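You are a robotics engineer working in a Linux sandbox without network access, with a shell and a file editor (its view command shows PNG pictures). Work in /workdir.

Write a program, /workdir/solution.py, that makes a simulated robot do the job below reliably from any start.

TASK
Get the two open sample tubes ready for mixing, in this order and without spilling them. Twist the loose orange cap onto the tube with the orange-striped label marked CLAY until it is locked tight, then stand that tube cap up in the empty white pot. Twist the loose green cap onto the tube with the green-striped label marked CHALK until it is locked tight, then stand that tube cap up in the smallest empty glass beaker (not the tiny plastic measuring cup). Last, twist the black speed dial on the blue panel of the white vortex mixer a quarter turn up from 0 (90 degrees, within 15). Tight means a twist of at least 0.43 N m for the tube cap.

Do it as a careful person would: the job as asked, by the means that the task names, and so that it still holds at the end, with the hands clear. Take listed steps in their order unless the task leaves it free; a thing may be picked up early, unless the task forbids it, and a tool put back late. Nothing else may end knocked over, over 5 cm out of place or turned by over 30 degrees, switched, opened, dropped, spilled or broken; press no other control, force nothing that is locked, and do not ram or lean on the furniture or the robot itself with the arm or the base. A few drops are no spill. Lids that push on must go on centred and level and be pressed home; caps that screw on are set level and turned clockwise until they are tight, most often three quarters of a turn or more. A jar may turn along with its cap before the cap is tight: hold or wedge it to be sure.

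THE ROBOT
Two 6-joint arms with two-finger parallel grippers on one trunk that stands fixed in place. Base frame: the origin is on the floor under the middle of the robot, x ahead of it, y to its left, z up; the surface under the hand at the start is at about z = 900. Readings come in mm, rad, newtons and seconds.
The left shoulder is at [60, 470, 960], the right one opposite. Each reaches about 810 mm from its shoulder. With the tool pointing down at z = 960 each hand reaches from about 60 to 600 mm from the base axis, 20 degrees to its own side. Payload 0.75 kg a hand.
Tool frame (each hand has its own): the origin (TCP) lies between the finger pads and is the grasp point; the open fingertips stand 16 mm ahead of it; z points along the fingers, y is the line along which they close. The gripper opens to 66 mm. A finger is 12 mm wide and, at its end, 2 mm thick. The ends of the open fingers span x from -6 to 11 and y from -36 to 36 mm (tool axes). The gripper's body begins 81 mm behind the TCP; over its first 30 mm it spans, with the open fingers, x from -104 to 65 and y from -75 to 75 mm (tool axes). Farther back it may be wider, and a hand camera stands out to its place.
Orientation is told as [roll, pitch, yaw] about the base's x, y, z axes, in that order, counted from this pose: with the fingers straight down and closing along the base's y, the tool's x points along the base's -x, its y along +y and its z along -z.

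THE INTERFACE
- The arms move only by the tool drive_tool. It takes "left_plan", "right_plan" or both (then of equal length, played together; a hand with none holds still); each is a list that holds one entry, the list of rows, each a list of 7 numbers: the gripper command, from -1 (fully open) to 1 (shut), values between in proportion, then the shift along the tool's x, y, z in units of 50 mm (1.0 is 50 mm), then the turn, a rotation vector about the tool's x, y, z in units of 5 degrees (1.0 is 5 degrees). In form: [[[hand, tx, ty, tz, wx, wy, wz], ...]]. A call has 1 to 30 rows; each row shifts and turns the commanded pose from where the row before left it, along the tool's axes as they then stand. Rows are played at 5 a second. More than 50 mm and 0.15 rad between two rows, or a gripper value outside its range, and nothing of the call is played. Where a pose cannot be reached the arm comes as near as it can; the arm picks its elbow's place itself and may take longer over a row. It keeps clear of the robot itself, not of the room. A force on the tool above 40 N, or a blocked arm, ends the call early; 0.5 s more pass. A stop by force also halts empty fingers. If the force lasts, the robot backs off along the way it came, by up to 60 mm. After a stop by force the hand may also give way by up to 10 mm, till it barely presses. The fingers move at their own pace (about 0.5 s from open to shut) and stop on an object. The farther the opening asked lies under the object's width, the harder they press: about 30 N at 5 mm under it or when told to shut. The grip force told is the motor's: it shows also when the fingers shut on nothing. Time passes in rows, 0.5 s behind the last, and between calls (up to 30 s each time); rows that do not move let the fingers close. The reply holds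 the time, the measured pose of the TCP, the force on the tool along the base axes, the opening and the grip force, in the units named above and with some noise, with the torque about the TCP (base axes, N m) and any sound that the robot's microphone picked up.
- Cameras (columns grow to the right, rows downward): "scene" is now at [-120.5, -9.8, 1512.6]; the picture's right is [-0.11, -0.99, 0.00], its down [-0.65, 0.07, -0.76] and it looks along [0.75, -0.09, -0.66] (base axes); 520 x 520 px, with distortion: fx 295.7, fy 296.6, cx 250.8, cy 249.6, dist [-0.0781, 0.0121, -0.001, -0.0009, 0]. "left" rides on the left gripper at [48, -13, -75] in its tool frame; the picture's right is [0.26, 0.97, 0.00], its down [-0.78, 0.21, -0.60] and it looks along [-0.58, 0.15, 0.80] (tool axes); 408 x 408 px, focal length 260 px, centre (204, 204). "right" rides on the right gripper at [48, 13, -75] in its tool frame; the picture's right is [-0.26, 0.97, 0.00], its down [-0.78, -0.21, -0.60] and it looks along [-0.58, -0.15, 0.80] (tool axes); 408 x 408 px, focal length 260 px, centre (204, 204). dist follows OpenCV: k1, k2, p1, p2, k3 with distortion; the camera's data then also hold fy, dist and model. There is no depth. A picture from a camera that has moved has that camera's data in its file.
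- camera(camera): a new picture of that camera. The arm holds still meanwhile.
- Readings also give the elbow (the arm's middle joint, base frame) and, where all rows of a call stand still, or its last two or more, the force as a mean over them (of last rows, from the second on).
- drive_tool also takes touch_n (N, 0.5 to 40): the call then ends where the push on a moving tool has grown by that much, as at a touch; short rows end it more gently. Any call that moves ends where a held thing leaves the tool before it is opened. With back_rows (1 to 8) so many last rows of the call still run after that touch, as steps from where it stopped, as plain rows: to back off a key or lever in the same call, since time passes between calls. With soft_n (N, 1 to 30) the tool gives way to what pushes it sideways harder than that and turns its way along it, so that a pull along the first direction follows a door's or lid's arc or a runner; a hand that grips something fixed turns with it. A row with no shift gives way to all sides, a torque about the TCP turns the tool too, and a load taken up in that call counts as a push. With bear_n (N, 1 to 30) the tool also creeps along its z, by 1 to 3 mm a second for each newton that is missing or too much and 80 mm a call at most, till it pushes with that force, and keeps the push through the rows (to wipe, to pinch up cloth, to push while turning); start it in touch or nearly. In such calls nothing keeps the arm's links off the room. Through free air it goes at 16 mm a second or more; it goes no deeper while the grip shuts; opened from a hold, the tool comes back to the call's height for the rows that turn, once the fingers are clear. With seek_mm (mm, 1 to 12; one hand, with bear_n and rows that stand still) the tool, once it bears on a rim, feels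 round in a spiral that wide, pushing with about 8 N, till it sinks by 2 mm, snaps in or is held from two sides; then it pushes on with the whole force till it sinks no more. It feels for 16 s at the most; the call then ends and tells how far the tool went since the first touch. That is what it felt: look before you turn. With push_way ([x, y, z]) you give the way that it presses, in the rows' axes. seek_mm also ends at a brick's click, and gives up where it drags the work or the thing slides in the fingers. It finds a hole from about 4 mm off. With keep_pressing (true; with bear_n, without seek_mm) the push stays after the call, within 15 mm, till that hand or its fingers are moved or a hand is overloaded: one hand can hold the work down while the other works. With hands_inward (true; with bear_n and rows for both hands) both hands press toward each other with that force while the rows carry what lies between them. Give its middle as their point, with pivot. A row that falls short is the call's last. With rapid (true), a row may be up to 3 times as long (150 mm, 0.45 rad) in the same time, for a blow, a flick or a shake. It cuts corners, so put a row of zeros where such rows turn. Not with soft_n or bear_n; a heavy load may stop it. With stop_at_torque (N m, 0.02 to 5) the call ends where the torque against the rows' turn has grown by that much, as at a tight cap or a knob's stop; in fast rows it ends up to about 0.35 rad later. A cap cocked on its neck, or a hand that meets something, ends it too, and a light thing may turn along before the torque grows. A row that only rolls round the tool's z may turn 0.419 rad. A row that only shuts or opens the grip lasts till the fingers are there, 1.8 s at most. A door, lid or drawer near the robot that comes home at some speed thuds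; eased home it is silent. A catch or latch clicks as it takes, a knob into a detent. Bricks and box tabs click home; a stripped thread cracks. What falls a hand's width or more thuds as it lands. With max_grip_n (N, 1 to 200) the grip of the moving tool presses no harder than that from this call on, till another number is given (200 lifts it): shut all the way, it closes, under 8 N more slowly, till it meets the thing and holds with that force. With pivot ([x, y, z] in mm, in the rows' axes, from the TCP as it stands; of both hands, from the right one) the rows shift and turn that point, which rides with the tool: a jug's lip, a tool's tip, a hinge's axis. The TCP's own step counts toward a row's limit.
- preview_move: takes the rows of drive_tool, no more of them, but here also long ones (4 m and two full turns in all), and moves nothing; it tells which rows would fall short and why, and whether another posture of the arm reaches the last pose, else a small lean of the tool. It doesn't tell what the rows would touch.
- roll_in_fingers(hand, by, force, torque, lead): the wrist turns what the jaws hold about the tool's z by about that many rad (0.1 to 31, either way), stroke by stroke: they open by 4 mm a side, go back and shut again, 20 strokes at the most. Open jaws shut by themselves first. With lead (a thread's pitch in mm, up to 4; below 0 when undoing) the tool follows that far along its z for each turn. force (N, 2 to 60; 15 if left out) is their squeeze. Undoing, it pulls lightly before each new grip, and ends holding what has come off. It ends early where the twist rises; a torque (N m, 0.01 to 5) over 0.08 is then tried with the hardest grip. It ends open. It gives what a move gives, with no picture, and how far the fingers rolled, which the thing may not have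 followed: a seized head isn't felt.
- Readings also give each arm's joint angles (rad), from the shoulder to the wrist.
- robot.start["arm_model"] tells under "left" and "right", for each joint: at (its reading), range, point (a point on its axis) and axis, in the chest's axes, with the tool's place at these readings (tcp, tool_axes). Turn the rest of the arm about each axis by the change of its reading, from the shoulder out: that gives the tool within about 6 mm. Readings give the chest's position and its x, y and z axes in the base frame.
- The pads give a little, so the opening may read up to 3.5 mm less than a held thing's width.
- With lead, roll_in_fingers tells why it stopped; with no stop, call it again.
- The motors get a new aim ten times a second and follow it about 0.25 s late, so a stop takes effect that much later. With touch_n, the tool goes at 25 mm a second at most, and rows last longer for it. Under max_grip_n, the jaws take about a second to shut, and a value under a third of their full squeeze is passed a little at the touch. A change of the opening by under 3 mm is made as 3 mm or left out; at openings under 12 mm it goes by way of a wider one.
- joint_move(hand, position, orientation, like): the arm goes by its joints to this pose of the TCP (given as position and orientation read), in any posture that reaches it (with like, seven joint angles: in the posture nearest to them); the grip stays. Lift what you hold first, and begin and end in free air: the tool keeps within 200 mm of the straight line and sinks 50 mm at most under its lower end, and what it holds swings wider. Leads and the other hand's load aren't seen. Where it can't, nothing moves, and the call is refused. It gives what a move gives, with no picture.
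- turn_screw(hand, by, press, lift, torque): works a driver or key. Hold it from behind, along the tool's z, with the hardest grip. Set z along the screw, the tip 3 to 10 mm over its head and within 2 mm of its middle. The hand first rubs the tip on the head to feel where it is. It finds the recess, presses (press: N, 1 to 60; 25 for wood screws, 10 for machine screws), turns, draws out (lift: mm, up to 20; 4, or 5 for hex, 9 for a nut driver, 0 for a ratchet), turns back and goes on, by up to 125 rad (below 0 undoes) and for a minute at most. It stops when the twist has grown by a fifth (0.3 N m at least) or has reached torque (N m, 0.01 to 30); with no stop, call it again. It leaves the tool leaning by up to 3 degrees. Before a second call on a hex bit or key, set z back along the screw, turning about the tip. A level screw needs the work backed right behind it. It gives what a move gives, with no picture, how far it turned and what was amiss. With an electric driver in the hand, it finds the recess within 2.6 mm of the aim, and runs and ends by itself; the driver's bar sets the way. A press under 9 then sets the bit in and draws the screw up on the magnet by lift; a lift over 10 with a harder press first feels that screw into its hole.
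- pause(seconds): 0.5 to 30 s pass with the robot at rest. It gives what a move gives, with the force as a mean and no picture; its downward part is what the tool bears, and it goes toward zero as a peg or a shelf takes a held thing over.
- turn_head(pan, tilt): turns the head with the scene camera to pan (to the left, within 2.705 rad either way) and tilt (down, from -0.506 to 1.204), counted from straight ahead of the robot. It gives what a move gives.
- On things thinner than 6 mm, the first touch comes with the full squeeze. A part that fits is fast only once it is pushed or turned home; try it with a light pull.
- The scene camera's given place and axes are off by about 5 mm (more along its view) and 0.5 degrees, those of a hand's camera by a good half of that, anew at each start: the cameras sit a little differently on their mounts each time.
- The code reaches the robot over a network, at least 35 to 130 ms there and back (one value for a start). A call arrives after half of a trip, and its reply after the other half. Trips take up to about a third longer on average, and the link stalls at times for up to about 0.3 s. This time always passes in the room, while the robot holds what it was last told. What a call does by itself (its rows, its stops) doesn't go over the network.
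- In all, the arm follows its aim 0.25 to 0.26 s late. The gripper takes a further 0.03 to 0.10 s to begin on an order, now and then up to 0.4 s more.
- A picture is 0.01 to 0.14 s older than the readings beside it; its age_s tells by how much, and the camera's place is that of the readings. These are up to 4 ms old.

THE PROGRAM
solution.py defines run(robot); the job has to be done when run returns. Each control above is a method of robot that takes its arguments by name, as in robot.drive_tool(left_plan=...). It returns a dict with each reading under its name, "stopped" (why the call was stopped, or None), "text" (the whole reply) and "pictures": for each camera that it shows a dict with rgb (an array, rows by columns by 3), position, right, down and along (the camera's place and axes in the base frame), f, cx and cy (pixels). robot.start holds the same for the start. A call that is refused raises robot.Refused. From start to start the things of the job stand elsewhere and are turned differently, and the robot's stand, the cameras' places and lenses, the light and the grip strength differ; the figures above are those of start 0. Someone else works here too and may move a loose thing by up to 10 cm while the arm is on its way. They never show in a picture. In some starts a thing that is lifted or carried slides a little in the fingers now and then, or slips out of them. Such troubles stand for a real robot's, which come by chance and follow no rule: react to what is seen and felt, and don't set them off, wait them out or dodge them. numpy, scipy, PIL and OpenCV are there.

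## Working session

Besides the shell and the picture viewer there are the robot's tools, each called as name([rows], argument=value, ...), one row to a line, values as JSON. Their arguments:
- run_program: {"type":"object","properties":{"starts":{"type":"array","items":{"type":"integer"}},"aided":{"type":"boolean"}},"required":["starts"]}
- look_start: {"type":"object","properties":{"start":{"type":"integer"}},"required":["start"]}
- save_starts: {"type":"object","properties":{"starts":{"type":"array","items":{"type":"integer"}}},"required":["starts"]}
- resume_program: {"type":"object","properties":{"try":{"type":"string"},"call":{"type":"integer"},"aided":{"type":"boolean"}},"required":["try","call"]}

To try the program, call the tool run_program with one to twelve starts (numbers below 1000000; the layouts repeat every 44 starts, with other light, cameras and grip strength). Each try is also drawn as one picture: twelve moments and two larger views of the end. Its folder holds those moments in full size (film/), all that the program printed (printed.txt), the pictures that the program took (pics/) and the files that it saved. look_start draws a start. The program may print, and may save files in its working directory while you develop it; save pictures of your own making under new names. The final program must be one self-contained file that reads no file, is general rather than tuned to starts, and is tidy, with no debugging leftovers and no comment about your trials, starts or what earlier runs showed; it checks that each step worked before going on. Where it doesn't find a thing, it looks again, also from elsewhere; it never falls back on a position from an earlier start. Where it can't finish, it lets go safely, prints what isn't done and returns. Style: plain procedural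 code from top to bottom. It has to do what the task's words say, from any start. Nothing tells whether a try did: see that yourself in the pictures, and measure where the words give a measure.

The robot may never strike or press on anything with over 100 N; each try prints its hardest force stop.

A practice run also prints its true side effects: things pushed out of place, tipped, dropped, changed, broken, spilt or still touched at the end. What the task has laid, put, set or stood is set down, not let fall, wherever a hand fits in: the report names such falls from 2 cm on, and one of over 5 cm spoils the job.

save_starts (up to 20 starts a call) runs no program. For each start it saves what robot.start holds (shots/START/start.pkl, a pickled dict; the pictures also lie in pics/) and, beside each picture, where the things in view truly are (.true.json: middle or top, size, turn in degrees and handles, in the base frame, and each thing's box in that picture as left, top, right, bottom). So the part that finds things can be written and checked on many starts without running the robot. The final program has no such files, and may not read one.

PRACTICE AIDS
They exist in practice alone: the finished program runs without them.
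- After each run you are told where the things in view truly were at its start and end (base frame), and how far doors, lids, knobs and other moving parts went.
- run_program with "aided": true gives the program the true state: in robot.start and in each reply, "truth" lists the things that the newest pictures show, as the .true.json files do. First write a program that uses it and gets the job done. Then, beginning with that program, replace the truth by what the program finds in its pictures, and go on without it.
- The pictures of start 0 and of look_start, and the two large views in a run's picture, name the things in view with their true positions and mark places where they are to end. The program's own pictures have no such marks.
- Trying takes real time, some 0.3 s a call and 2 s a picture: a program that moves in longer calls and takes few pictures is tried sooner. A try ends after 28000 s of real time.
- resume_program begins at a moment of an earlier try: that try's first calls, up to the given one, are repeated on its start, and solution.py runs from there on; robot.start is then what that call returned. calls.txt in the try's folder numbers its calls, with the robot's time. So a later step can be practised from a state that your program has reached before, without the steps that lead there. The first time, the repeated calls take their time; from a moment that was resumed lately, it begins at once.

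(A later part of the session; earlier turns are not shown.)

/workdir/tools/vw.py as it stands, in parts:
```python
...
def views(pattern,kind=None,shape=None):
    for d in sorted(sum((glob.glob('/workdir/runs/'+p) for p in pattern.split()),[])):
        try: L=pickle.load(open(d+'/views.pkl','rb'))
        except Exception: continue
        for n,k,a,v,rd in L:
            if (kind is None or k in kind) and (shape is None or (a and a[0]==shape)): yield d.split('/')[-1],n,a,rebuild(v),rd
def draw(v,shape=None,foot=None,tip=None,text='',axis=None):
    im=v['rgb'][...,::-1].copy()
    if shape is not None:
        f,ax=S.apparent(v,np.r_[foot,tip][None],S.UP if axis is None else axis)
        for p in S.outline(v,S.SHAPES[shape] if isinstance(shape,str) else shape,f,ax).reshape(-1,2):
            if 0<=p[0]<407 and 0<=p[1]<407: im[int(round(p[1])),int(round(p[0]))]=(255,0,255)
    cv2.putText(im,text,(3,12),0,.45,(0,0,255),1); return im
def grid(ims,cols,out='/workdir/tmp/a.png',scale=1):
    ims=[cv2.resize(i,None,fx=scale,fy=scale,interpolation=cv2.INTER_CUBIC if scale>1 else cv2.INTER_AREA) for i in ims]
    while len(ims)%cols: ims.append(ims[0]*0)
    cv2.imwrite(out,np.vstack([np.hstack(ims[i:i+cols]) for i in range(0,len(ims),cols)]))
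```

```bash
cd /workdir; cat src/d_survey.py src/e_plan.py
```

```text
# ---------------------------------------------------------------- surveying the bench

CELL = 5.0
GRID = np.stack(np.meshgrid(np.arange(100, 900, CELL), np.arange(-800, 800, CELL), [TABLE], indexing="ij"), -1)[:, :, 0]


def disc(radius):
    return cv2.getStructuringElement(cv2.MORPH_ELLIPSE, (2 * radius + 1,) * 2)


def bare_table(view):
    """Mask of the pixels that show the bare table top."""
    ahead = np.round(project(view, GRID[50:100, 100:220].reshape(-1, 3)))
    colours = cv2.GaussianBlur(view["colours"], (0, 0), 0.9)
    detail = (colours - cv2.GaussianBlur(view["colours"], (0, 0), 2.0)).mean(2)
    rough = np.sqrt(cv2.GaussianBlur(detail ** 2, (0, 0), 1.2))
    usual = np.median(sample(colours, ahead), 0)
    plain = ((rough < 0.003 + 2 * np.median(sample(rough, ahead)))
             & (abs((colours - usual).mean(2)) < 0.35) & (np.ptp(colours - usual, axis=2) < 0.08))
    plain = cv2.morphologyEx(plain.astype(np.uint8), cv2.MORPH_OPEN, disc(2))
    labels = cv2.connectedComponents(plain, connectivity=4)[1].astype(np.float32)
    bare = (labels == np.bincount(sample(labels, ahead).astype(int))[1:].argmax() + 1).astype(np.float32)
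    return cv2.dilate(bare, disc(2))


def silhouette(view, name, margin):
    """Mask of the pixels that a thing covers, with a margin in mm."""
    radius, height = SIZES[form(name)]
    foot = state["places"][name]
    hull = project(view, np.vstack([circle(foot, radius + margin), circle(foot + height * UP, radius + margin)]))
    return cv2.fillConvexPoly(np.zeros(view["grey"].shape, np.uint8), cv2.convexHull(hull.astype(np.int32)), 1) > 0


def leads_in(view, kind):
    """The places within reach where a picture best shows a kind of thing, with their scores."""
    feet = np.stack(np.meshgrid(np.arange(state["edge"], 860, 4.0), np.arange(-560, 560, 2.5), [TABLE]), -1).reshape(-1, 3)
    feet = feet[np.minimum(span("left", feet.T), span("right", feet.T)) < 800]
    feet = feet[sample(view["open"], project(view, feet + 10 * UP)) > 0.5]
    hue = hues(view)
    if kind in PATTERNS:
        middle = cv2.dilate(painted(hue, PATTERNS[kind][0][0]), disc(2))
        feet = feet[sample(middle, project(view, feet + PATTERNS[kind][0][1].mean(0))) > 0.3]
        return peaks(resemblance(view, hue, kind, feet), feet, 40, 3) if len(feet) else []
    pale = cv2.GaussianBlur(hue[..., 0], (0, 0), 1.5)
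    feet = feet[sample(pale, project(view, feet + 15 * UP)) > -0.55]
    shape = SHAPES["distant " + kind if view["dist"] is not None else kind]
    detail, width = (relief(view, 0.6), 1.1) if view["dist"] is not None else (relief(view, 1.3), 2.2)
    scores = [evidence(view, detail, width, shape, part, 0 * part + UP) for part in np.array_split(feet, 40)]
    return peaks(np.concatenate(scores), feet, 40, 8)


def warmth(view, foot, tip):
    """Above 0 for the orange stripe and brown clay in a tube, below 0 for the green stripe and chalk."""
    foot, axis = (a[0] for a in apparent(view, np.r_[foot, tip][None]))
    body = np.vstack([circle(foot + height * axis, radius) for height in range(5, 75, 2) for radius in (6, 11)])
    around = circle(foot + 30 * axis, 45)
    hue = hues(view)
    return np.clip(sample(hue, project(view, body))[:, 1] - np.median(sample(hue, project(view, around))[:, 1]), -0.1, 0.1).mean()


def inspect(place):
    """A slanting picture of a place on the table, from the nearer hand."""
    hand = min(HANDS, key=lambda h: span(h, place))
    if span(hand, place) > 560:
        axes = tool_axes(outward(hand, place) + (0.3 if hand == "left" else -0.3), 0.6, np.pi)
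        point = at_height(place, 1135) - 165 * unit(at_height(axes[:, 2], 0))
    else:
        axes = tool_axes(outward(hand, place), np.pi / 2)
        point = at_height(place, 1135) + np.clip(span(hand, place) - 200, 40, 140) * axes[:, 0]
    park(other(hand))
    go_to(hand, point, axes)
    view = look(hand)
    rise(hand)
    return view


def confirm(kind, lead):
    """Look closely at a lead; gives the thing's place and warmth, or None if it is something else."""
    view = inspect(lead)
    if kind in PATTERNS:
        found = [(score, foot) for score, foot in leads_in(view, kind) if np.linalg.norm(foot - lead) < 45]
        (score, foot), tip = found[0] if found else (0, lead), np.zeros(2)
    else:
        score, foot, tip = fit_upright(view, SHAPES[kind], lead + 3 * UP, 36)
    note("confirm", kind, view, score, foot, tip, warmth(view, foot, tip))
    lid = sample(hues(view), project(view, circle(foot + 100 * UP, 8)))[:, 1:] if kind == "tube" else np.zeros((1, 2))
    note("lid", np.median(lid, 0))
    if score < SURE.get(kind, 0.4) or np.linalg.norm(np.median(lid, 0)) > 0.25 or any(np.linalg.norm(foot - other) < 30 for other in state["places"].values()):
        return None
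    return lead if np.linalg.norm(foot - lead) < 30 else at_height(foot, TABLE), warmth(view, foot, tip)


def find(kind, missing, scene):
    """Find the missing things of a kind: follow up the scene picture's leads, then search the bench."""
    found, tried = [], list(state["places"].values())
    for lookout in [None] + LOOKOUTS:
        if len(found) == len(missing):
            break
        for score, lead in leads_in(scene if lookout is None else inspect(np.array(lookout)), kind)[:5]:
            if len(found) < len(missing) and score > 0.3 and all(np.linalg.norm(lead - other) > 36 for other in tried):
                note("lead", kind, score, lead)
                thing = (lead, 0) if kind in PATTERNS and score > 0.6 else confirm(kind, lead)
                tried.append(lead)
                if thing and all(np.linalg.norm(thing[0] - other[0]) > 30 for other in found):
                    found.append(thing)
    if len(found) < len(missing):
        raise Trouble("can't find the " + " and the ".join(missing))
    for name, (place, _) in zip(missing, sorted(found, key=lambda thing: -thing[1])):
        state["places"][name] = place


def map_clutter(view, bare):
    """Points that fill what else may stand on the table, as high as the scene picture allows."""
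    hidden = (bare < 0.5).astype(np.uint8)
    for name in state["places"]:
        if name != "dial":
            hidden[silhouette(view, name, 18)] = 0
    hidden = cv2.morphologyEx(hidden, cv2.MORPH_OPEN, disc(3)).astype(np.float32)
    columns, points = GRID[::2, ::2].reshape(-1, 3), []
    columns = columns[columns[:, 0] > state["edge"] + 20]
    for height in range(0, 105, 10):
        columns = columns[sample(hidden, project(view, columns + height * UP)) > 0.5]
        points.append(columns + height * UP)
    return np.vstack(points)


def survey():
    """Park the hands, bring the places of all things up to date and map the clutter."""
    park(*HANDS)
    pictures = [call("camera", camera="scene")["pictures"]["scene"] for _ in range(2)]
    scene = view_of(dict(pictures[0], rgb=np.mean([picture["rgb"] for picture in pictures], 0)))
    bare, detail = bare_table(scene), relief(scene, 0.9)
    state["edge"] = GRID[np.argmax(sample(bare, project(scene, GRID[:, 100:220])).mean(1) > 0.5), 0, 0]
    wanted = [name for name in THINGS if name not in state["done"]]
    for name in wanted:
        if name in state["places"] and name in state["looks"]:
            area = silhouette(scene, name, 3)
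            note("same", name, np.corrcoef(detail[area], state["looks"][name][area])[0, 1])
            if np.corrcoef(detail[area], state["looks"][name][area])[0, 1] < 0.6:
                del state["places"][name]
    kinds = {name: "tube" if form(name) == "tube" else name for name in wanted if name not in state["places"]}
    for kind in dict.fromkeys(kinds.values()):
        find(kind, [name for name in kinds if kinds[name] == kind], scene)
    state["looks"] = {name: detail for name in wanted if name != "dial"}
    state["clutter"] = cKDTree(map_clutter(scene, bare))
    park(*HANDS)
    note("survey", scene)


SURE = {"tube": 0.36, "side of tube": 0.25, "rim": 0.3, "cap from below": 0.33, "capped tube": 0.45, "cap": 0.6, "pot": 0.55, "beaker": 0.36, "dial": 0.5}
LOOKOUTS = [(x, y, TABLE) for y in (-300, -100, 100, 300) for x in (640, 430)]
# ---------------------------------------------------------------- planning
# A stance is (hand, veer, dip, roll): the tool heads `veer` off the line from its shoulder.
# A route is a list of poses (point, axes) joined by straight lines.

OPENING = 58.0
ENOUGH_ROOM = 22.0
HOPELESS = 100.0
GRASPS = {"cap": (6.5, 12), "tube": (92, 0), "capped tube": (107.5, 3)}    # height, distance ahead of the TCP
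HOLD_HEIGHT, HOLD_DIP = 68.0, 0.08
VEERS = (0.3, -0.3, 0.55, -0.55, 0.8, -0.8)
FINE_VEERS = (0.3, -0.3, 0.2, -0.2, 0.4, -0.4, 0.1, -0.1, 0.5, -0.5, 0.65, -0.65, 0.8, -0.8)
ROLLS = tuple(sorted(np.arange(-2.75, 2.8, 0.25), key=abs))

FINGER_BALLS = np.array([[4, 3, 10, 7], [2, 6, -6, 11], [8, 10, -26, 13], [-8, 10, -26, 13],
                         [14, 14, -50, 16], [-14, 14, -50, 16], [0, 14, -72, 18]]) + [0, OPENING / 2, 0, 0]
HAND_BALLS = np.vstack([FINGER_BALLS, FINGER_BALLS * [1, -1, 1, 1], [[0, y, -95, 20] for y in range(-60, 61, 24)],
                        [[51, 13, -87, 17], [51, -13, -87, 17], [-55, 0, -126, 23], [-92, 0, -126, 23]],
                        [[0, 0, z, 42] for z in (-140, -172, -205)]])


def axes_at(stance, point):
    hand, veer, dip, roll = stance
    return tool_axes(outward(hand, point) + veer, dip, roll)


def grasp_pose(name, stance, place, back=0.0, lift=0.0):
    """The pose that grasps a thing at a place, drawn back along the tool or lifted."""
    height, ahead = GRASPS[form(name)]
    axes = axes_at(stance, place)
    return place + (height + lift) * UP - (ahead + back) * axes[:, 2], axes


def reach_route(name, stance, place):
    """The two poses to look at a thing from, and the grasp."""
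    if stance[2] < 1.5:
        return [grasp_pose(name, stance, place, back) for back in (150, 70, 0)]
    drawn_in = place + unit(at_height(SHOULDER[stance[0]] - place, 0)) * max(0, span(stance[0], place) - 505)
    return [grasp_pose(name, stance, drawn_in, 115), grasp_pose(name, stance, place, 30), grasp_pose(name, stance, place)]


def hold_pose(stance, place, back=0.0, lift=0.0):
    axes = axes_at(stance, place)
    return place + (HOLD_HEIGHT + lift) * UP - back * unit(at_height(axes[:, 2], 0)), axes


def deliver_route(tube, stance, vessel, place):
    """From where the hand looks at a vessel, over its mouth, down into it and back along the tool."""
    above = grasp_pose(tube, stance, place, lift=SIZES[vessel][1] + 16)
    before = above[0] - 65 * unit(at_height(above[1][:, 2], 0)), above[1]
    return [before, above, grasp_pose(tube, stance, place, lift=4), grasp_pose(tube, stance, place, 45, 10)]


def arm_balls(hand, q):
    """Balls (x, y, z, radius) that enclose a hand and its forearm."""
    point, axes, elbow = forward(hand, q)
    forearm = elbow + np.outer([0.3, 0.5, 0.7, 0.85], point - HAND_LENGTH * axes[:, 2] - elbow)
    return np.vstack([np.c_[point + HAND_BALLS[:, :3] @ axes.T, HAND_BALLS[:, 3]], np.c_[forearm, [42] * 4]])


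def thing_balls(name, foot):
    """Balls that enclose a standing thing."""
    radius, height = SIZES[form(name)]
    heights = np.linspace(height - 0.8 * radius, min(height - 0.8 * radius, radius), 5)
    return np.c_[foot + np.outer(heights, UP), [1.1 * radius] * 5]


def things_but(*names):
    return np.vstack([thing_balls(name, foot) for name, foot in state["places"].items() if name not in names + ("dial",)])


def room(hand, route, obstacles, load=None, bare=True):
    """Least margin in mm that an arm keeps along a route: to things, to the table and to its own limits.

    An empty hand comes down onto the route from high up."""
    q, least, balls = None, ENOUGH_ROOM, []
    for point, axes in route:
        last, q = q, inverse(hand, point, axes, q)
        if q is None or (last is not None and abs(q - last).max() > 1.3):
            return -ENOUGH_ROOM
        wrist = point - HAND_LENGTH * axes[:, 2] - SHOULDER[hand]
        least = min(least, 2 * (602 - np.linalg.norm(wrist)), (np.hypot(*wrist[:2]) - 130) / 3,
                    150 * min((q - JOINT_LOW).min(), (JOINT_HIGH - q).min(), abs(q[4]) - 0.05))
        if load:
            height, ahead = GRASPS[form(load)]
            balls.append(np.vstack([arm_balls(hand, q), thing_balls(load, point + ahead * axes[:, 2] - height * UP)]))
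        else:
            balls += [arm_balls(hand, posture) for posture in ([lifted(hand, q), q] if last is None else [q])]
    bodies = np.array(balls)[:, 2 * len(FINGER_BALLS):len(HAND_BALLS)]
    least = min(least, (bodies[..., 2] - bodies[..., 3]).min() - TABLE + 14)
    balls = np.vstack([np.linspace(a, b, int(abs(a - b).max() / 20) + 2).reshape(-1, 4) for a, b in zip(balls, balls[1:])])
    balls = balls[balls[:, 2] - balls[:, 3] < (obstacles[:, 2] + obstacles[:, 3]).max() + ENOUGH_ROOM]
    if least < 0 or not len(balls):
        return least
    apart = cdist(balls[:, :3], obstacles[:, :3]) - obstacles[:, 3] - balls[:, 3:]
    clutter = (state["clutter"].query(balls[:, :3], distance_upper_bound=60)[0] - balls[:, 3]).min() if bare else np.inf
    return min(least, apart.min(), clutter + 10 if clutter > 0 else 10 + 0.3 * clutter)


def cramp(*margins):
    """The cost of working with so little room."""
    return (ENOUGH_ROOM - min(margins)) ** 2 / 20 + HOPELESS * (min(margins) < 0)


def cheapest(options, cost, enough=0.5):
    """The cheapest of some options, listed by preference, and its cost."""
    best = (None, np.inf)
    for rank, option in enumerate(options):
        if best[1] < 0.1 * rank + enough:
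            break
        best = min(best, (option, cost(option) + 0.1 * rank), key=lambda pair: pair[1])
    return best


def plan_shift(name, spot):
    """The best stance for carrying a thing low over the table to a spot, and its cost."""
    ends, others = (state["places"][name], spot), things_but(name)

    def cost(stance):
        total = cramp(room(stance[0], [grasp_pose(name, stance, end, lift=18) for end in ends], others, name))
        for end in ends:
            if total < HOPELESS:
                total = max(total, cramp(room(stance[0], reach_route(name, stance, end), others)))
        return total

    dips = (1.25, 1.0) if form(name) == "cap" else (0.9, 0.7, 0.5)
    return cheapest([(hand, veer, dip, np.pi) for dip in dips for hand in HANDS for veer in VEERS
                     if max(span(hand, end) for end in ends) < 585 + 200 * np.cos(dip)], cost)


def plan_fetch(cap, place, capper, others):
    """The best stance for taking a cap from straight above, and its cost."""
    stances = [(capper, 0.0, np.pi / 2, roll) for roll in ROLLS if span(capper, place) < 570]
    return cheapest(stances, lambda stance: cramp(room(capper, reach_route(cap, stance, place), others)))


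def plan_hold(tube, cap, spot, capper):
    """The best stance for holding a tube at a spot while the other hand twists, and its cost."""
    holder, others = other(capper), things_but(tube, cap)
    if span(capper, spot) > 530 or span(holder, spot) > 780:
        return None, np.inf
    twisting = min(room(capper, [(spot + height * UP, axes_at((capper, 0, np.pi / 2, roll), spot)) for height in (142, 116)], others)
                   for roll in (-1.6, -0.8, 0, 0.8))
    return cheapest([(holder, veer, HOLD_DIP, 0.0) for veer in (0.0,) + VEERS],
                    lambda stance: cramp(twisting, room(holder, [hold_pose(stance, spot, 65, 12), hold_pose(stance, spot, -14)], others)))


def free_spots(name):
    """Spots on the bare table where a thing could be put, nearest first."""
    spots = np.array([[x, y, TABLE] for x in np.arange(state["edge"] + 55, 600, 25) for y in range(-350, 351, 25)])
    others = things_but(name)
    apart = (cdist(spots[:, :2], others[:, :2]) - others[:, 3]).min(1)
    spots = spots[(apart > 55) & (state["clutter"].query(spots)[0] > 45)]
    return spots[np.argsort(np.linalg.norm(spots - state["places"][name], axis=1))]


def plan_cap(tube, cap, capper):
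    """How a hand best gets the cap: (cost, stance for fetching it, or else a spot and stance to carry it to first)."""
    if tube in state["capped"]:
        return 0, None, None
    place, others = state["places"][cap], things_but(cap)
    fetch, cost = plan_fetch(cap, place, capper, others)
    best = cost, fetch, None
    for spot in free_spots(cap):
        cost = 7 + np.linalg.norm(spot - place) / 60
        if cost > min(best[0], 12 + np.linalg.norm(place - SHOULDER[capper]) / 60):
            break
        cost += 2 * plan_fetch(cap, spot, capper, others)[1]
        if cost < min(best[0], 20):
            shift, shifting = plan_shift(cap, spot)
            best = min(best, (cost + shifting, None, (cap, shift, spot)), key=lambda plan: plan[0])
    return best


def plan_capping(tube, cap):
    """The cheapest way to cap a tube: (a thing to carry elsewhere first or None, holding stance, fetching stance)."""
    place, best = state["places"][tube], (HOPELESS,)
    caps = {capper: plan_cap(tube, cap, capper) for capper in HANDS}
    for spot in [place] + list(free_spots(tube)):
        moving = 0 if spot is place else 10 + np.linalg.norm(spot - place) / 40
        for capper, (fetching, fetch, errand) in caps.items():
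            cost = moving + min(fetching, 40 if moving else np.inf)
            if cost < best[0]:
                hold, holding = plan_hold(tube, cap, spot, capper)
                cost += holding * (2 if moving else 1)
            if cost < best[0] and moving:
                shift, shifting = plan_shift(tube, spot)
                cost, errand = cost + shifting, (tube, shift, spot)
            if cost < best[0]:
                best = cost, errand, hold, fetch
    note("plan", best)
    if best[0] >= HOPELESS:
        raise Trouble(f"there is no room to cap the {tube}")
    return best[1:]


def plan_carry(tube, spot, vessel, put):
    """The best stance for taking a capped tube from a spot to a vessel and the height to carry it at, and their cost."""
    target, around, others = state["places"][vessel], things_but(tube), things_but(tube, vessel)

    def cost(option):
        take, lift = option
        total = cramp(room(put[0], reach_route(tube, take, spot), around))
        carry = [grasp_pose(tube, take, spot), grasp_pose(tube, take, spot, lift=lift),
                 grasp_pose(tube, put, target, lift=lift), deliver_route(tube, put, vessel, target)[1]]
        return total if total >= HOPELESS else total + cramp(room(put[0], carry, others, tube))

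    return cheapest([((put[0], veer, *put[2:]), lift) for lift in (SIZES[vessel][1] + 16, 135)
                     for veer in VEERS if veer * put[1] > 0], cost)


def plan_delivery(tube, vessel):
    """The cheapest way to a vessel: (a carry to a nearer spot first or None, taking stance, lift, putting stance)."""
    place, others, puts = state["places"][tube], things_but(tube, vessel), []
    for dip, hand, veer in product((0.7, 0.62, 0.55, 0.47, 0.4, 0.34, 0.28, 0.22), HANDS, FINE_VEERS):
        route = deliver_route(tube, (hand, veer, dip, np.pi), vessel, state["places"][vessel])
        cost = cramp(room(hand, route[:3], others, tube), room(hand, route[:1:-1], others))
        puts.append((cost + 4 * (0.7 - dip) + abs(abs(veer) - 0.3), (hand, veer, dip, np.pi)))
    best = (HOPELESS,)
    for spot in [place] + list(free_spots(tube)[::3]):
        moving = 0 if spot is place else 10 + np.linalg.norm(spot - place) / 40
        for putting, put in sorted(puts)[:6 if moving else None]:
            cost, errand = moving + putting, None
            if cost + 0.3 < best[0]:
                (take, lift), carrying = plan_carry(tube, spot, vessel, put)
                cost += carrying
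                if cost < best[0] and moving:
                    shift, shifting = plan_shift(tube, spot)
                    cost, errand = cost + shifting, (tube, shift, spot)
                if cost < best[0]:
                    best = cost, errand, take, lift, put
    note("plan", best)
    if best[0] >= HOPELESS:
        raise Trouble(f"there is no way to bring the {tube} to the {vessel}")
    return best[1:]


def dial_pose(stance, place, back=0.0, angle=0.0):
    """The pose that grasps the dial and has turned it by an angle; veer and dip count from its axis."""
    _, veer, dip, roll = stance
    axes = turn(PANEL[2], angle) @ tool_axes(veer, DIAL_DIP + dip, roll)
    return place + DIAL_HEIGHT * UP + 5 * PANEL[2] - (10 + back) * axes[:, 2], axes


def dial_route(stance, place, angle):
    """The two poses to look at the dial from, the grasp, the turn and the way back."""
    return ([dial_pose(stance, place, back) for back in (120, 45, 0)]
            + [dial_pose(stance, place, 0, share * angle) for share in (0.35, 0.7, 1.05)] + [dial_pose(stance, place, 45, angle)])


def plan_dial(angle):
    """The best stance for turning the dial by an angle or, where room is short, by a part of it; and that part."""
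    place, others = state["places"]["dial"], things_but()
    best = (HOPELESS,)
    for strokes, veer, dip in sorted(product((1, 2, 3), np.arange(-4, 5) / 10, np.arange(-3, 4) / 10), key=np.linalg.norm):
        cost = 25 * np.hypot(veer, dip) + 5 * (strokes - 1)
        if cost < best[0]:
            stances = [(hand, veer, dip, roll) for roll in (2.35, 1.9, 2.8, 1.4, 3.3, 0.8, 3.9, -0.8, 0, -1.6) for hand in HANDS]
            stance, turning = cheapest(stances, lambda s: cramp(room(s[0], dial_route(s, place, angle / strokes), others, bare=False)))
            best = min(best, (cost + turning, stance, angle / strokes), key=lambda plan: plan[0])
    note("plan", best)
    if best[0] >= HOPELESS:
        raise Trouble("there is no way to reach the dial")
    return best[1:]
```

```bash
cd /workdir; cat src/f_steps.py src/y_note.py src/z_run.py
```

```text
# ---------------------------------------------------------------- taking and putting
# Each hand's readings are off in their own way, so a hand acts only on what it has measured itself.

LEVEL = np.zeros(2)
WIDTHS = {"cap": (31, 37.5), "tube": (16, 29.5), "capped tube": (31, 37.5), "dial": (21, 29)}


def levelled(target, tip):
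    """The pose to ask of a hand that is truly tipped against its readings."""
    return target[0], turn(np.r_[tip, 0], -1) @ target[1]


def measure(hand, name, guess, reach, tip, shape=None):
    """Where a hand's camera finds a thing's foot, and how the hand is truly tipped."""
    view, shape = look(hand), shape or form(name)
    score, foot, tip = fit_upright(view, SHAPES[shape], guess, reach, tip)
    note("measure", shape, view, score, foot, tip, guess)
    if score < SURE[shape]:
        del state["places"][name]
        raise Trouble(f"the {name} isn't where it was")
    return foot, tip


def holds(hand, name):
    return WIDTHS[form(name)][0] < gap(hand) < WIDTHS[form(name)][1]


def grip(hand, name):
    set_grip(hand, 0)
    note("grip", name, hand, gap(hand))
    if not holds(hand, name):
        raise Trouble(f"the {hand} hand didn't get hold of the {name}")


def release(hand, back=55):
    """Open a hand and draw it back along its fingers."""
    set_grip(hand, OPENING)
    point, axes = pose(hand)
    move(hand, point - back * axes[:, 2] + 8 * UP, within=6)


def touch_down(hand, target):
    """Lower a hand toward a pose and feel for what bears it there, in short steps."""
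    follow(hand, line(pose(hand), (target[0] + 7 * UP, target[1]), 10))
    for _ in range(8):
        height = pose(hand)[0][2]
        follow(hand, [(at_height(target[0], height - 4), target[1])])
        if pose(hand)[0][2] > height - 1.6 and height < target[0][2] + 9:
            note("down", pose(hand)[0] - target[0])
            return
    raise Trouble(f"the {hand} hand finds nothing to stand on")


def close_in(name, stance, tip=LEVEL):
    """Bring an open hand round a thing, measuring it on the way; gives its foot and the hand's tipping."""
    hand, foot = stance[0], state["places"][name] + (-1.5 if form(name) == "cap" else 3) * UP
    go_to(hand, *levelled(reach_route(name, stance, foot)[0], tip))
    foot, tip = measure(hand, name, foot, 30, tip)
    move(hand, *levelled(reach_route(name, stance, foot)[1], tip), within=4)
    foot, tip = measure(hand, name, foot, 10, tip)
    move(hand, *levelled(reach_route(name, stance, foot)[2], tip))
    return foot, tip


def carry(hand, name, route, trail):
    """Move a held thing through poses, which are added to its trail."""
    for target in route:
        trail.append(pose(hand))
        move(hand, *target, within=2.5, step=20)
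        if not holds(hand, name):
            raise Trouble(f"the {name} slipped out of the fingers")


def give_up(hand, name, trail):
    """Take a held thing back the way it came and let go; forget where a lost thing was."""
    if trail and holds(hand, name):
        for target in trail[:0:-1]:
            move(hand, *target, within=3, step=20)
        touch_down(hand, trail[0])
    else:
        state["places"].pop(name, None)
    release(hand)


def shift(name, stance, spot):
    """Carry a thing low over the table to a spot."""
    hand, trail = stance[0], []
    foot, tip = close_in(name, stance)
    goal = foot + spot - state["places"][name]
    try:
        grip(hand, name)
        carry(hand, name, [levelled(grasp_pose(name, stance, end, lift=18), tip) for end in (foot, goal)], trail)
        touch_down(hand, levelled(grasp_pose(name, stance, goal), tip))
    except Trouble:
        give_up(hand, name, trail)
        raise
    release(hand)
    rise(hand)
    settle(name, spot)


def settle(name, place):
    """Note where the robot itself has put a thing."""
    state["places"][name] = place
    state["looks"].pop(name, None)


def prepare(plan, *names):
    """Survey and plan a step, first carrying things to where the plan wants them."""
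    for _ in range(4):
        survey()
        errand, *stances = plan(*names)
        note("stances", errand, stances)
        if not errand:
            return stances
        shift(*errand)
    raise Trouble(f"found no good place for the {names[0]}")


# ---------------------------------------------------------------- capping

CAP_AHEAD = 18.5        # from the TCP to the lower edge of a held cap
FIRST_ROLL, LAST_ROLL = -2.75, 2.85
TIGHT = 0.56            # N m as read, which includes about 0.09 of the wrist's friction


def roll_by(hand, angle, pace, **options):
    """Turn a hand clockwise about its fingers' axis; gives why it was stopped."""
    count = min(int(abs(angle) / pace) + 1, 30)
    row = [state["grip"][hand], 0, 0, 0, 0, 0, np.degrees(angle / count) / 5]
    stopped = call("drive_tool", **{hand + "_plan": [[row] * count]}, **options)["stopped"]
    if options:
        slacken(hand)
    return stopped


def twist(hand):
    """The torque with which a hand that points down turns clockwise."""
    return state["reading"][hand + "_ft_torque"][2]


def sight_from_above(hand, tube):
    """Measure a tube with the hand that will cap it, in nearly the posture for that."""
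    place = state["places"][tube]
    axes = axes_at((hand, 0, np.pi / 2, 0), place)
    go_to(hand, at_height(place, 1080) + 90 * axes[:, 0], axes)
    return measure(hand, tube, place + 3 * UP, 30, LEVEL)


def over_tube(hand, foot, tip, height, roll):
    return levelled((foot + (height + CAP_AHEAD) * UP, axes_at((hand, 0, np.pi / 2, roll), foot)), tip)


def stand_by(hand, foot, tip):
    """Wait high up beside a tube, wound back for twisting."""
    aside = foot + 90 * unit(at_height(foot - SHOULDER[other(hand)], 0))
    swing(hand, posture(hand, *over_tube(hand, aside, tip, 170, FIRST_ROLL)))


def seen_at(view, shape, guess, reach, doubt):
    """Place and axis of a thing as they seem to a camera."""
    score, foot, tip = fit_upright(view, SHAPES[shape], guess, reach, height_doubt=doubt)
    note("measure", shape, view, score, foot, tip, guess)
    if score < SURE[shape]:
        raise Trouble(f"can't make out the {shape}")
    return (value[0] for value in apparent(view, np.r_[foot, tip][None]))


def hold_tube(tube, stance, cap_height):
    """Grip a tube from the side. The cap right above it shows where to look for its faint outline."""
    hand, tip = stance[0], LEVEL
    mark, _ = seen_at(look(hand), "cap from below", state["places"][tube] + cap_height * UP, 35, 6)
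    foot = at_height(mark, TABLE + 4)
    for back, reach in ((25, 8), (0, 5)):
        foot, tip = measure(hand, tube, foot, reach, tip, "side of tube")
        move(hand, *levelled(hold_pose(stance, foot, back), tip), within=3 if back else 1.2)
    set_grip(hand, 0)
    note("grip", tube, gap(hand))
    if not 20 < gap(hand) < 29:
        raise Trouble(f"the {hand} hand didn't get hold of the {tube}")
    return foot


def seat_cap(cap, capper, holder, foot):
    """Steer a held cap onto a held tube by the holding hand's camera."""
    foot, axis = seen_at(look(holder), "rim", foot, 4, 2.5)
    rim = foot + RIM * axis
    guess, reach = rim + 12 * UP, 12
    for height in (8, 4, 2, -11) * 4:
        start, axes = pose(capper)
        if not holds(capper, cap):
            raise Trouble(f"the {cap} slipped out of the fingers")
        place, cap_axis = seen_at(look(holder), "cap from below", guess, reach, 0.5 * reach)
        note("offset", place - rim, cap_axis - axis, start, gap(capper))
        if place[2] < rim[2] - 3.5:
            return
        follow(capper, line((start, axes), (start + rim - place + height * UP, axes), 4))
        guess, reach = place + pose(capper)[0] - start, 5
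    raise Trouble(f"the {cap} won't go over the tube's mouth")


def wind_back(hand, name):
    """Take a new grip on a cap, wound back for more twisting."""
    set_grip(hand, 46)
    roll_by(hand, FIRST_ROLL + 1 - joints(hand)[5], 0.4)
    grip(hand, name)


def run_down(cap, capper):
    """Spin a seated cap down its thread until it resists."""
    for _ in range(3):
        stopped = roll_by(capper, LAST_ROLL - joints(capper)[5], 0.17, bear_n=4, stop_at_torque=0.14)
        note("run", stopped, joints(capper)[5], twist(capper), pose(capper)[0], gap(capper))
        if stopped:
            return
        wind_back(capper, cap)
    raise Trouble(f"the {cap} turns without catching its thread")


def tighten(tube, cap, capper, holder):
    """Hold the tube deep in the fingers and twist its cap in small steps until it is tight."""
    set_grip(holder, 40)
    point, axes = pose(holder)
    move(holder, point + 14 * unit(at_height(axes[:, 2], 0)), axes, within=2)
    set_grip(holder, 0)
    note("deep", gap(holder))
    for step in range(24):
        if joints(capper)[5] > LAST_ROLL:
            wind_back(capper, cap)
        roll_by(capper, np.clip((TIGHT - twist(capper)) / 1.5, 0.04, 0.15), 0.04, bear_n=10 + step // 2)
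        note("tight", joints(capper)[5], twist(capper), gap(capper), gap(holder), pose(capper)[0])
        if twist(capper) >= TIGHT:
            return
    raise Trouble(f"the {cap} doesn't get tight")


def screw_on(tube, cap):
    """Twist a cap onto a tube with one hand while the other holds the tube."""
    hold, fetch = prepare(plan_capping, tube, cap)
    holder, capper, trail = hold[0], other(hold[0]), []
    foot, tip = sight_from_above(capper, tube)
    if fetch:
        rise(capper)
        cap_foot, cap_tip = close_in(cap, fetch, tip)
    try:
        if fetch:
            grip(capper, cap)
            carry(capper, cap, [reach_route(cap, fetch, cap_foot + 15 * UP)[0]], trail)
            home = joints(capper)
        stand_by(capper, foot, tip)
        go_to(holder, *hold_pose(hold, state["places"][tube] + 3 * UP, 65, 12))
        standoff = pose(holder)
        try:
            move(capper, *over_tube(capper, foot, tip, RIM + 35, FIRST_ROLL), within=2)
            held_foot = hold_tube(tube, hold, RIM + 35 if fetch else CAP_SEAT)
            move(capper, *over_tube(capper, foot, tip, RIM + 12 if fetch else CAP_SEAT, FIRST_ROLL), within=2)
            if fetch:
                seat_cap(cap, capper, holder, held_foot)
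                state["capped"].add(tube)
                state["done"].add(cap)
                del state["places"][cap], state["looks"][tube], trail[:]
            else:
                grip(capper, cap)
            run_down(cap, capper)
            tighten(tube, cap, capper, holder)
        finally:
            if not trail:
                set_grip(capper, OPENING)
            move(capper, *over_tube(capper, foot, tip, RIM + 45, joints(capper)[5]), within=8)
            set_grip(holder, OPENING)
            move(holder, *standoff, within=8)
            stand_by(capper, foot, tip)
            rise(holder)
            park(holder)
    except Trouble:
        if trail:
            if holds(capper, cap):
                swing(capper, home)
            give_up(capper, cap, trail)
        raise


# ---------------------------------------------------------------- standing a tube in a vessel

def stand_in(tube, vessel):
    """Carry a capped tube to a vessel and stand it on the vessel's floor."""
    take, lift, put = prepare(plan_delivery, tube, vessel)
    hand, target, trail = put[0], state["places"][vessel] + 3 * UP, []
    go_to(hand, *deliver_route(tube, put, vessel, target)[0])
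    target, put_tip = measure(hand, vessel, target, 30, LEVEL)
    move(hand, *levelled(deliver_route(tube, put, vessel, target)[1], put_tip), within=3)
    target, put_tip = measure(hand, vessel, target, 10, put_tip)
    rise(hand)
    foot, tip = close_in(tube, take)
    above, down = (levelled(pose, put_tip) for pose in deliver_route(tube, put, vessel, target)[1:3])
    try:
        grip(hand, tube)
        carry(hand, tube, [levelled(grasp_pose(tube, take, foot, lift=lift), tip),
                           levelled(grasp_pose(tube, put, target, lift=lift), put_tip), above], trail)
        note("picture", look(hand))
        trail.append(above)
        for depth in (18, 32):
            follow(hand, line(pose(hand), (above[0] - depth * UP, above[1]), 8))
        note("entered", pose(hand)[0] - above[0])
        if pose(hand)[0][2] > above[0][2] - 26:
            raise Trouble(f"the {tube} doesn't go into the {vessel}")
        touch_down(hand, down)
    except Trouble:
        give_up(hand, tube, trail)
        raise
    release(hand, 45)
    view = look(hand)
    for shape, guess in ((vessel, target), ("cap", target + (CAP_SEAT + 4) * UP)):
        note("measure", shape, view, *fit_upright(view, SHAPES[shape], guess, 12, put_tip, 0.02), guess)
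    rise(hand)
    settle(tube, state["places"][vessel] + 5 * UP)
    state["done"] |= {tube, vessel}


# ---------------------------------------------------------------- the dial

def read_dial(hand, place, reach):
    """The dial's place as a hand measures it, and how far its pointer has turned clockwise from the top."""
    view = look(hand)
    score, face, tip = fit_upright(view, SHAPES["dial"], place + DIAL_HEIGHT * UP, reach, tip_doubt=0.03, axis=-PANEL[2])
    note("measure", "dial", view, score, face, tip, place + DIAL_HEIGHT * UP)
    if score < SURE["dial"]:
        del state["places"]["dial"]
        raise Trouble("the dial isn't where it was")
    face = apparent(view, np.r_[face, tip][None])[0][0]
    angles = np.radians(np.arange(-90, 270))
    rays = np.c_[-np.sin(angles), np.cos(angles)] @ PANEL[:2]
    light = sample(np.exp(view["grey"]), project(view, face + np.arange(5, 11.1, 0.5)[:, None, None] * rays)).mean(0)
    angle = angles[np.convolve(np.tile(light, 3), np.hanning(21), "same")[360:720].argmax()]
    note("pointer", np.degrees(angle))
    return face - DIAL_HEIGHT * UP, angle


def set_dial():
    """Twist the dial until its pointer shows a quarter turn."""
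    survey()
    angle = 0.0
    for _ in range(6):
        stance, stroke = plan_dial(DIAL_TURN - angle)
        note("stances", stance, stroke)
        hand, place = stance[0], state["places"]["dial"]
        park(other(hand))
        go_to(hand, *dial_pose(stance, place, 120))
        place, _ = read_dial(hand, place, 30)
        move(hand, *dial_pose(stance, place, 45), within=3)
        place, angle = read_dial(hand, place, 10)
        stroke = np.clip(DIAL_TURN - angle, min(stroke, 0) - 0.1, max(stroke, 0) + 0.1)
        move(hand, *dial_pose(stance, place))
        try:
            grip(hand, "dial")
            follow(hand, [dial_pose(stance, place, 0, share * stroke) for share in np.linspace(0, 1, 20)[1:]])
        finally:
            release(hand, 45)
        _, angle = read_dial(hand, place, 10)
        rise(hand)
        if abs(angle - DIAL_TURN) < 0.12:
            return
    raise Trouble("the dial doesn't come to a quarter turn")
def note(*a): pass
# ---------------------------------------------------------------- the job

def attempt(step, *arguments):
    """Run a step; gives whether it worked."""
    try:
        step(*arguments)
        return True
    except Trouble as trouble:
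        print(f"{step.__name__}: {trouble}")
        return False


def stand_clear(hand):
    if hand not in state["parked"]:
        set_grip(hand, OPENING)
        attempt(rise, hand)
        park(hand)


def run(robot):
    state.update(robot=robot, reading=robot.start, places={}, looks={},
                 capped=set(), done=set(), parked=set(), calibrated=set(),
                 grip=dict.fromkeys(HANDS, -1.0), way={hand: np.zeros(6) for hand in HANDS},
                 eye={hand: np.zeros(3) for hand in HANDS})
    call("turn_head", pan=0, tilt=0.75)
    for hand in HANDS:
        set_grip(hand, OPENING)
    steps = []
    for tube, cap, vessel in JOBS:
        steps += [(f"the {cap} isn't tight on the {tube}", screw_on, tube, cap),
                  (f"the {tube} doesn't stand in the {vessel}", stand_in, tube, vessel)]
    steps.append(("the dial isn't set", set_dial))
    failures = 0
    while steps and failures < 5:
        if attempt(*steps[0][1:]):
            steps, failures = steps[1:], 0
        else:
            failures += 1
        for hand in HANDS:
            attempt(stand_clear, hand)
    print("Not done: " + "; ".join(step[0] for step in steps) if steps else "Done.")
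```

```bash
cd /workdir; cat tools/vw.py; cat tools/mont.py; ls tools dev exp
```

```text
import sys,pickle,glob,cv2,numpy as np,time
sys.path.insert(0,'/workdir'); sys.path.insert(0,'/workdir/dev')
import importlib.util,subprocess,types
S=types.ModuleType('S'); exec(compile(''.join(open(f).read()+'\n\n' for f in sorted(glob.glob('/workdir/src/[0-9a-z]_*.py'))),'S','exec'),S.__dict__); sys.modules['S']=S
np.set_printoptions(precision=1,suppress=True,linewidth=180)
def rebuild(v):
    v=dict(v); v['colours']=np.log(v['rgb'].astype(np.float32)+12); v['grey']=v['colours'].mean(2); v['open']=v['open'].astype(np.float32); return v
def views(pattern,kind=None,shape=None):
    for d in sorted(sum((glob.glob('/workdir/runs/'+p) for p in pattern.split()),[])):
        try: L=pickle.load(open(d+'/views.pkl','rb'))
        except Exception: continue
        for n,k,a,v,rd in L:
            if (kind is None or k in kind) and (shape is None or (a and a[0]==shape)): yield d.split('/')[-1],n,a,rebuild(v),rd
def draw(v,shape=None,foot=None,tip=None,text='',axis=None):
    im=v['rgb'][...,::-1].copy()
    if shape is not None:
        f,ax=S.apparent(v,np.r_[foot,tip][None],S.UP if axis is None else axis)
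        for p in S.outline(v,S.SHAPES[shape] if isinstance(shape,str) else shape,f,ax).reshape(-1,2):
            if 0<=p[0]<407 and 0<=p[1]<407: im[int(round(p[1])),int(round(p[0]))]=(255,0,255)
    cv2.putText(im,text,(3,12),0,.45,(0,0,255),1); return im
def grid(ims,cols,out='/workdir/tmp/a.png',scale=1):
    ims=[cv2.resize(i,None,fx=scale,fy=scale,interpolation=cv2.INTER_CUBIC if scale>1 else cv2.INTER_AREA) for i in ims]
    while len(ims)%cols: ims.append(ims[0]*0)
    cv2.imwrite(out,np.vstack([np.hstack(ims[i:i+cols]) for i in range(0,len(ims),cols)]))
import sys,cv2,numpy as np
# usage: mont.py out scale cols [crop x0,y0,x1,y1|-] files...
out,sc,cols,crop=sys.argv[1],float(sys.argv[2]),int(sys.argv[3]),sys.argv[4]
ims=[]
for f in sys.argv[5:]:
    im=cv2.imread(f)
    if crop!='-':
        x0,y0,x1,y1=map(int,crop.split(',')); im=im[y0:y1,x0:x1]
    im=cv2.resize(im,None,fx=sc,fy=sc,interpolation=cv2.INTER_CUBIC if sc>=1 else cv2.INTER_AREA)
    p=f.split('/')
    cv2.putText(im,(p[-3][-14:]+'/' if len(p)>2 else '')+p[-1][:-4],(3,12),0,0.42,(0,0,255),1)
    ims.append(im)
h=max(i.shape[0] for i in ims);w=max(i.shape[1] for i in ims)
rows=(len(ims)+cols-1)//cols
M=np.zeros((rows*h,cols*w,3),np.uint8)
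for k,i in enumerate(ims): M[k//cols*h:k//cols*h+i.shape[0],k%cols*w:k%cols*w+i.shape[1]]=i
cv2.imwrite(out,M)
dev:
__pycache__
capfit.py
data.py
harness.py
kin.py
layouts0.pkl
layouts_raw.pkl
manh.py
mock.py

exp:
common.py
dev.py
e1.py
e2.py
e3.py
e4.py
e5.py
p1.py

tools:
camerr.py
cmpfit.py
evalbare.py
evalfit.py
evalplan.py
evalsurvey.py
evalsurvey2.py
layouts.py
meanpatch.py
mk.sh
mont.py
pics.py
sagfit.py
scenemean.py
shapefit.py
showbad.py
showshots.py
summ.py
t1.py
t2.py
t3.py
tagpics.py
taufit.py
tipfit.py
tips.py
unwrap.py
vw.py
zoomtube.py
```

```bash
cd /workdir; ls runs/029_start1002 | head -30; cut -c1-220 runs/029_start1002/dbg.txt | head -70
```

```text
calls.txt
dbg
dbg.txt
film
film.png
log.pkl
moves.pkl
pics
printed.txt
solution.py
state_119.pkl
state_231.pkl
state_3.pkl
state_346.pkl
state_75.pkl
views.pkl
3/3 STEP screw_on (CLAY tube orange cap)
7/8 lead pot 0.75 [632.,-150.,900.]
11/19 confirm#1 pot  0.77 [640.5,-145.9,904.6] [0.086,0.021] 0.00
11/19 lid [0.,0.]
11/19 lead orange cap 0.87 [344.,-95.,900.]
11/19 lead green cap 0.92 [344.,65.,900.]
11/19 lead dial 0.91 [588.,150.,900.]
11/19 lead tube 0.85 [440.,45.,900.]
16/38 confirm#2 tube  0.56 [445.1,60.5,902.7] [-0.029,0.004] -0.02
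16/38 lid [-0.002,-0.002]
16/38 lead tube 0.77 [340.,-170.,900.]
21/50 confirm#3 tube  0.57 [330.5,-177.2,904.9] [0.019,0.019] 0.01
21/50 lid [0.001,0.003]
21/50 lead beaker 0.66 [588.,-20.,900.]
25/60 confirm#4 beaker  0.49 [597.4,-21.5,901.5] [0.05,0.027] -0.00
25/60 lid [0.,0.]
26/67 survey#5 pot[632.,-150.] orang[344.,-95.] green[344.,65.] dial[588.,150.] CLAY [340.,-170.] CHALK[440.,45.] beake[588.,-20.]
26/67 plan (2.51 None (left 0.00 0.08 0.00) (right 0.00 1.57 2.00))
26/67 stances None ((left 0.00 0.08 0.00) (right 0.00 1.57 2.00))
29/70 measure#6 tube  0.65 [334.2,-175.6,904.6] [0.02,0.023] [340.,-170.,903.]
33/80 measure#7 cap  0.93 [353.5,-97.2,898.1] [0.028,0.016] [344.,-95.,898.5]
35/82 measure#8 cap  0.93 [354.5,-96.5,898.6] [0.031,-0.015] [353.5,-97.2,898.1]
37/86 grip orange cap right 33.70
46/106 measure#9 cap from below  0.73 [340.9,-167.6,1046.9] [-0.02,0.049] [340.,-170.,1045.]
47/106 measure#10 side of tube  0.33 [342.7,-164.,902.3] [0.002,0.014] [337.9,-168.8,904.]
49/110 measure#11 side of tube  0.47 [348.3,-160.5,903.] [-0.007,0.028] [342.7,-164.,902.3]
51/114 grip CLAY tube 25.60
54/115 measure#12 rim  0.44 [351.8,-166.9,902.7] [-0.037,-0.058] [348.3,-160.5,903.]
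55/115 measure#13 cap from below  0.36 [358.6,-179.4,1025.5] [-0.048,-0.022] [354.2,-168.4,1024.1]
55/115 offset [5.5,-13.6,12.3] [-0.036,-0.011,0.001] [333.6,-176.,1045.] 33.70
57/119 measure#14 cap from below  0.20 [350.9,-168.6,1023.1] [0.001,0.022] [353.5,-168.4,1022.5]
69/147 down [0.5,-0.3,0.]
72/150 TROUBLE screw_on can't make out the cap from below
75/156 STEP screw_on (CLAY tube orange cap)
77/156 same pot 1.00
77/156 same orange cap 0.92
77/156 same green cap 1.00
77/156 same CLAY tube 0.97
77/156 same CHALK tube 1.00
77/156 same beaker 1.00
77/156 survey#15 pot[632.,-150.] orang[344.,-95.] green[344.,65.] dial[588.,150.] CLAY [340.,-170.] CHALK[440.,45.] beake[588.,-20.]
77/156 plan (2.51 None (left 0.00 0.08 0.00) (right 0.00 1.57 2.00))
77/156 stances None ((left 0.00 0.08 0.00) (right 0.00 1.57 2.00))
80/160 measure#16 tube  0.63 [334.9,-177.1,904.5] [0.014,0.027] [340.,-170.,903.]
84/169 measure#17 cap  0.93 [355.3,-95.2,898.2] [0.04,0.019] [344.,-95.,898.5]
86/172 measure#18 cap  0.94 [355.6,-95.7,898.7] [0.036,0.007] [355.3,-95.2,898.2]
88/175 grip orange cap right 34.20
96/194 measure#19 cap from below  0.71 [338.4,-169.4,1047.1] [-0.019,0.031] [340.,-170.,1045.]
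97/194 measure#20 side of tube  0.35 [330.9,-178.1,904.4] [0.025,0.003] [336.3,-170.7,904.]
99/198 measure#21 side of tube  0.32 [326.9,-179.1,903.4] [-0.031,0.064] [330.9,-178.1,904.4]
101/202 grip CLAY tube 0.00
113/227 down [0.2,0.1,0.1]
116/230 TROUBLE screw_on the left hand didn't get hold of the CLAY tube
119/237 STEP screw_on (CLAY tube orange cap)
121/237 same pot 1.00
121/237 same orange cap 0.98
121/237 same green cap 1.00
121/237 same CLAY tube -0.15
121/237 same CHALK tube 1.00
121/237 same beaker 1.00
121/237 lead tube 0.45 [504.,50.,900.]
125/248 confirm#22 tube  0.21 [519.2,39.1,904.1] [0.018,0.042] -0.00
125/248 lid [0.004,-0.003]
125/248 lead tube 0.43 [380.,40.,900.]
129/257 confirm#23 tube  0.32 [432.8,49.2,898.8] [-0.053,0.045] -0.02
129/257 lid [-0.001,0.002]
129/257 lead tube 0.41 [332.,-495.,900.]
134/265 confirm#24 tube  0.38 [324.6,-488.8,901.2] [0.009,0.012] -0.01
134/265 lid [-0.5,0.4]
142/285 lead tube 0.36 [668.,-160.,900.]
```

```bash
cd /workdir; cat > tmp/v1.py <<'E'
import sys; sys.path.insert(0,'tools')
from vw import *
ims=[]
for d,n,a,v,rd in views('028* 029*',('measure',),'side of tube'):
    print(d,n,a[1:])
    ims.append(draw(v,None,text=d[-6:]+' #%d %.2f'%(n,a[1])))
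grid(ims,4,scale=1.0)
E
python3 tmp/v1.py
```

```text
028_start42 9 [np.float64(0.4688365761485923), array([ 394.1, -199.8,  904.5]), array([ 0. , -0.1]), array([ 369., -190.,  903.])]
028_start42 10 [np.float64(0.4636729488772243), array([ 407.3, -207. ,  902.3]), array([ 0. , -0.1]), array([ 394.1, -199.8,  904.5])]
028_start42 23 [np.float64(0.5744231532824455), array([ 392.5, -170.7,  904.7]), array([ 0. , -0.1]), array([ 381. , -182.5,  903. ])]
028_start42 24 [np.float64(0.562493475268615), array([ 394.9, -176.4,  906.5]), array([ 0., -0.]), array([ 392.5, -170.7,  904.7])]
028_start42 41 [np.float64(0.39188195241202056), array([388. , 188.2, 903.7]), array([0., 0.]), array([405. , 172.5, 903. ])]
028_start42 42 [np.float64(0.4994717106342425), array([390.4, 187.2, 903.9]), array([0., 0.]), array([388. , 188.2, 903.7])]
029_start1002 10 [np.float64(0.32704697823057893), array([ 342.7, -164. ,  902.3]), array([0., 0.]), array([ 337.9, -168.8,  904. ])]
029_start1002 11 [np.float64(0.47320772393949045), array([ 348.3, -160.5,  903. ]), array([-0.,  0.]), array([ 342.7, -164. ,  902.3])]
029_start1002 20 [np.float64(0.3527909503034276), array([ 330.9, -178.1,  904.4]), array([0., 0.]), array([ 336.3, -170.7,  904. ])]
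029_start1002 21 [np.float64(0.3234171038125858), array([ 326.9, -179.1,  903.4]), array([-0. ,  0.1]), array([ 330.9, -178.1,  904.4])]
029_start1003 13 [np.float64(0.5296452495116237), array([ 314.4, -112.8,  905.6]), array([ 0., -0.]), array([ 309.5, -113.3,  904. ])]
029_start1003 14 [np.float64(0.5699810042203328), array([ 311.8, -110. ,  904.7]), array([0., 0.]), array([ 314.4, -112.8,  905.6])]
029_start1003 37 [np.float64(0.3609139933754014), array([ 416.3, -143.7,  903.9]), array([0., 0.]), array([ 420.8, -139.2,  904. ])]
029_start1003 38 [np.float64(0.32616153977502105), array([ 409.6, -143.5,  904.3]), array([ 0., -0.]), array([ 416.3, -143.7,  903.9])]
```

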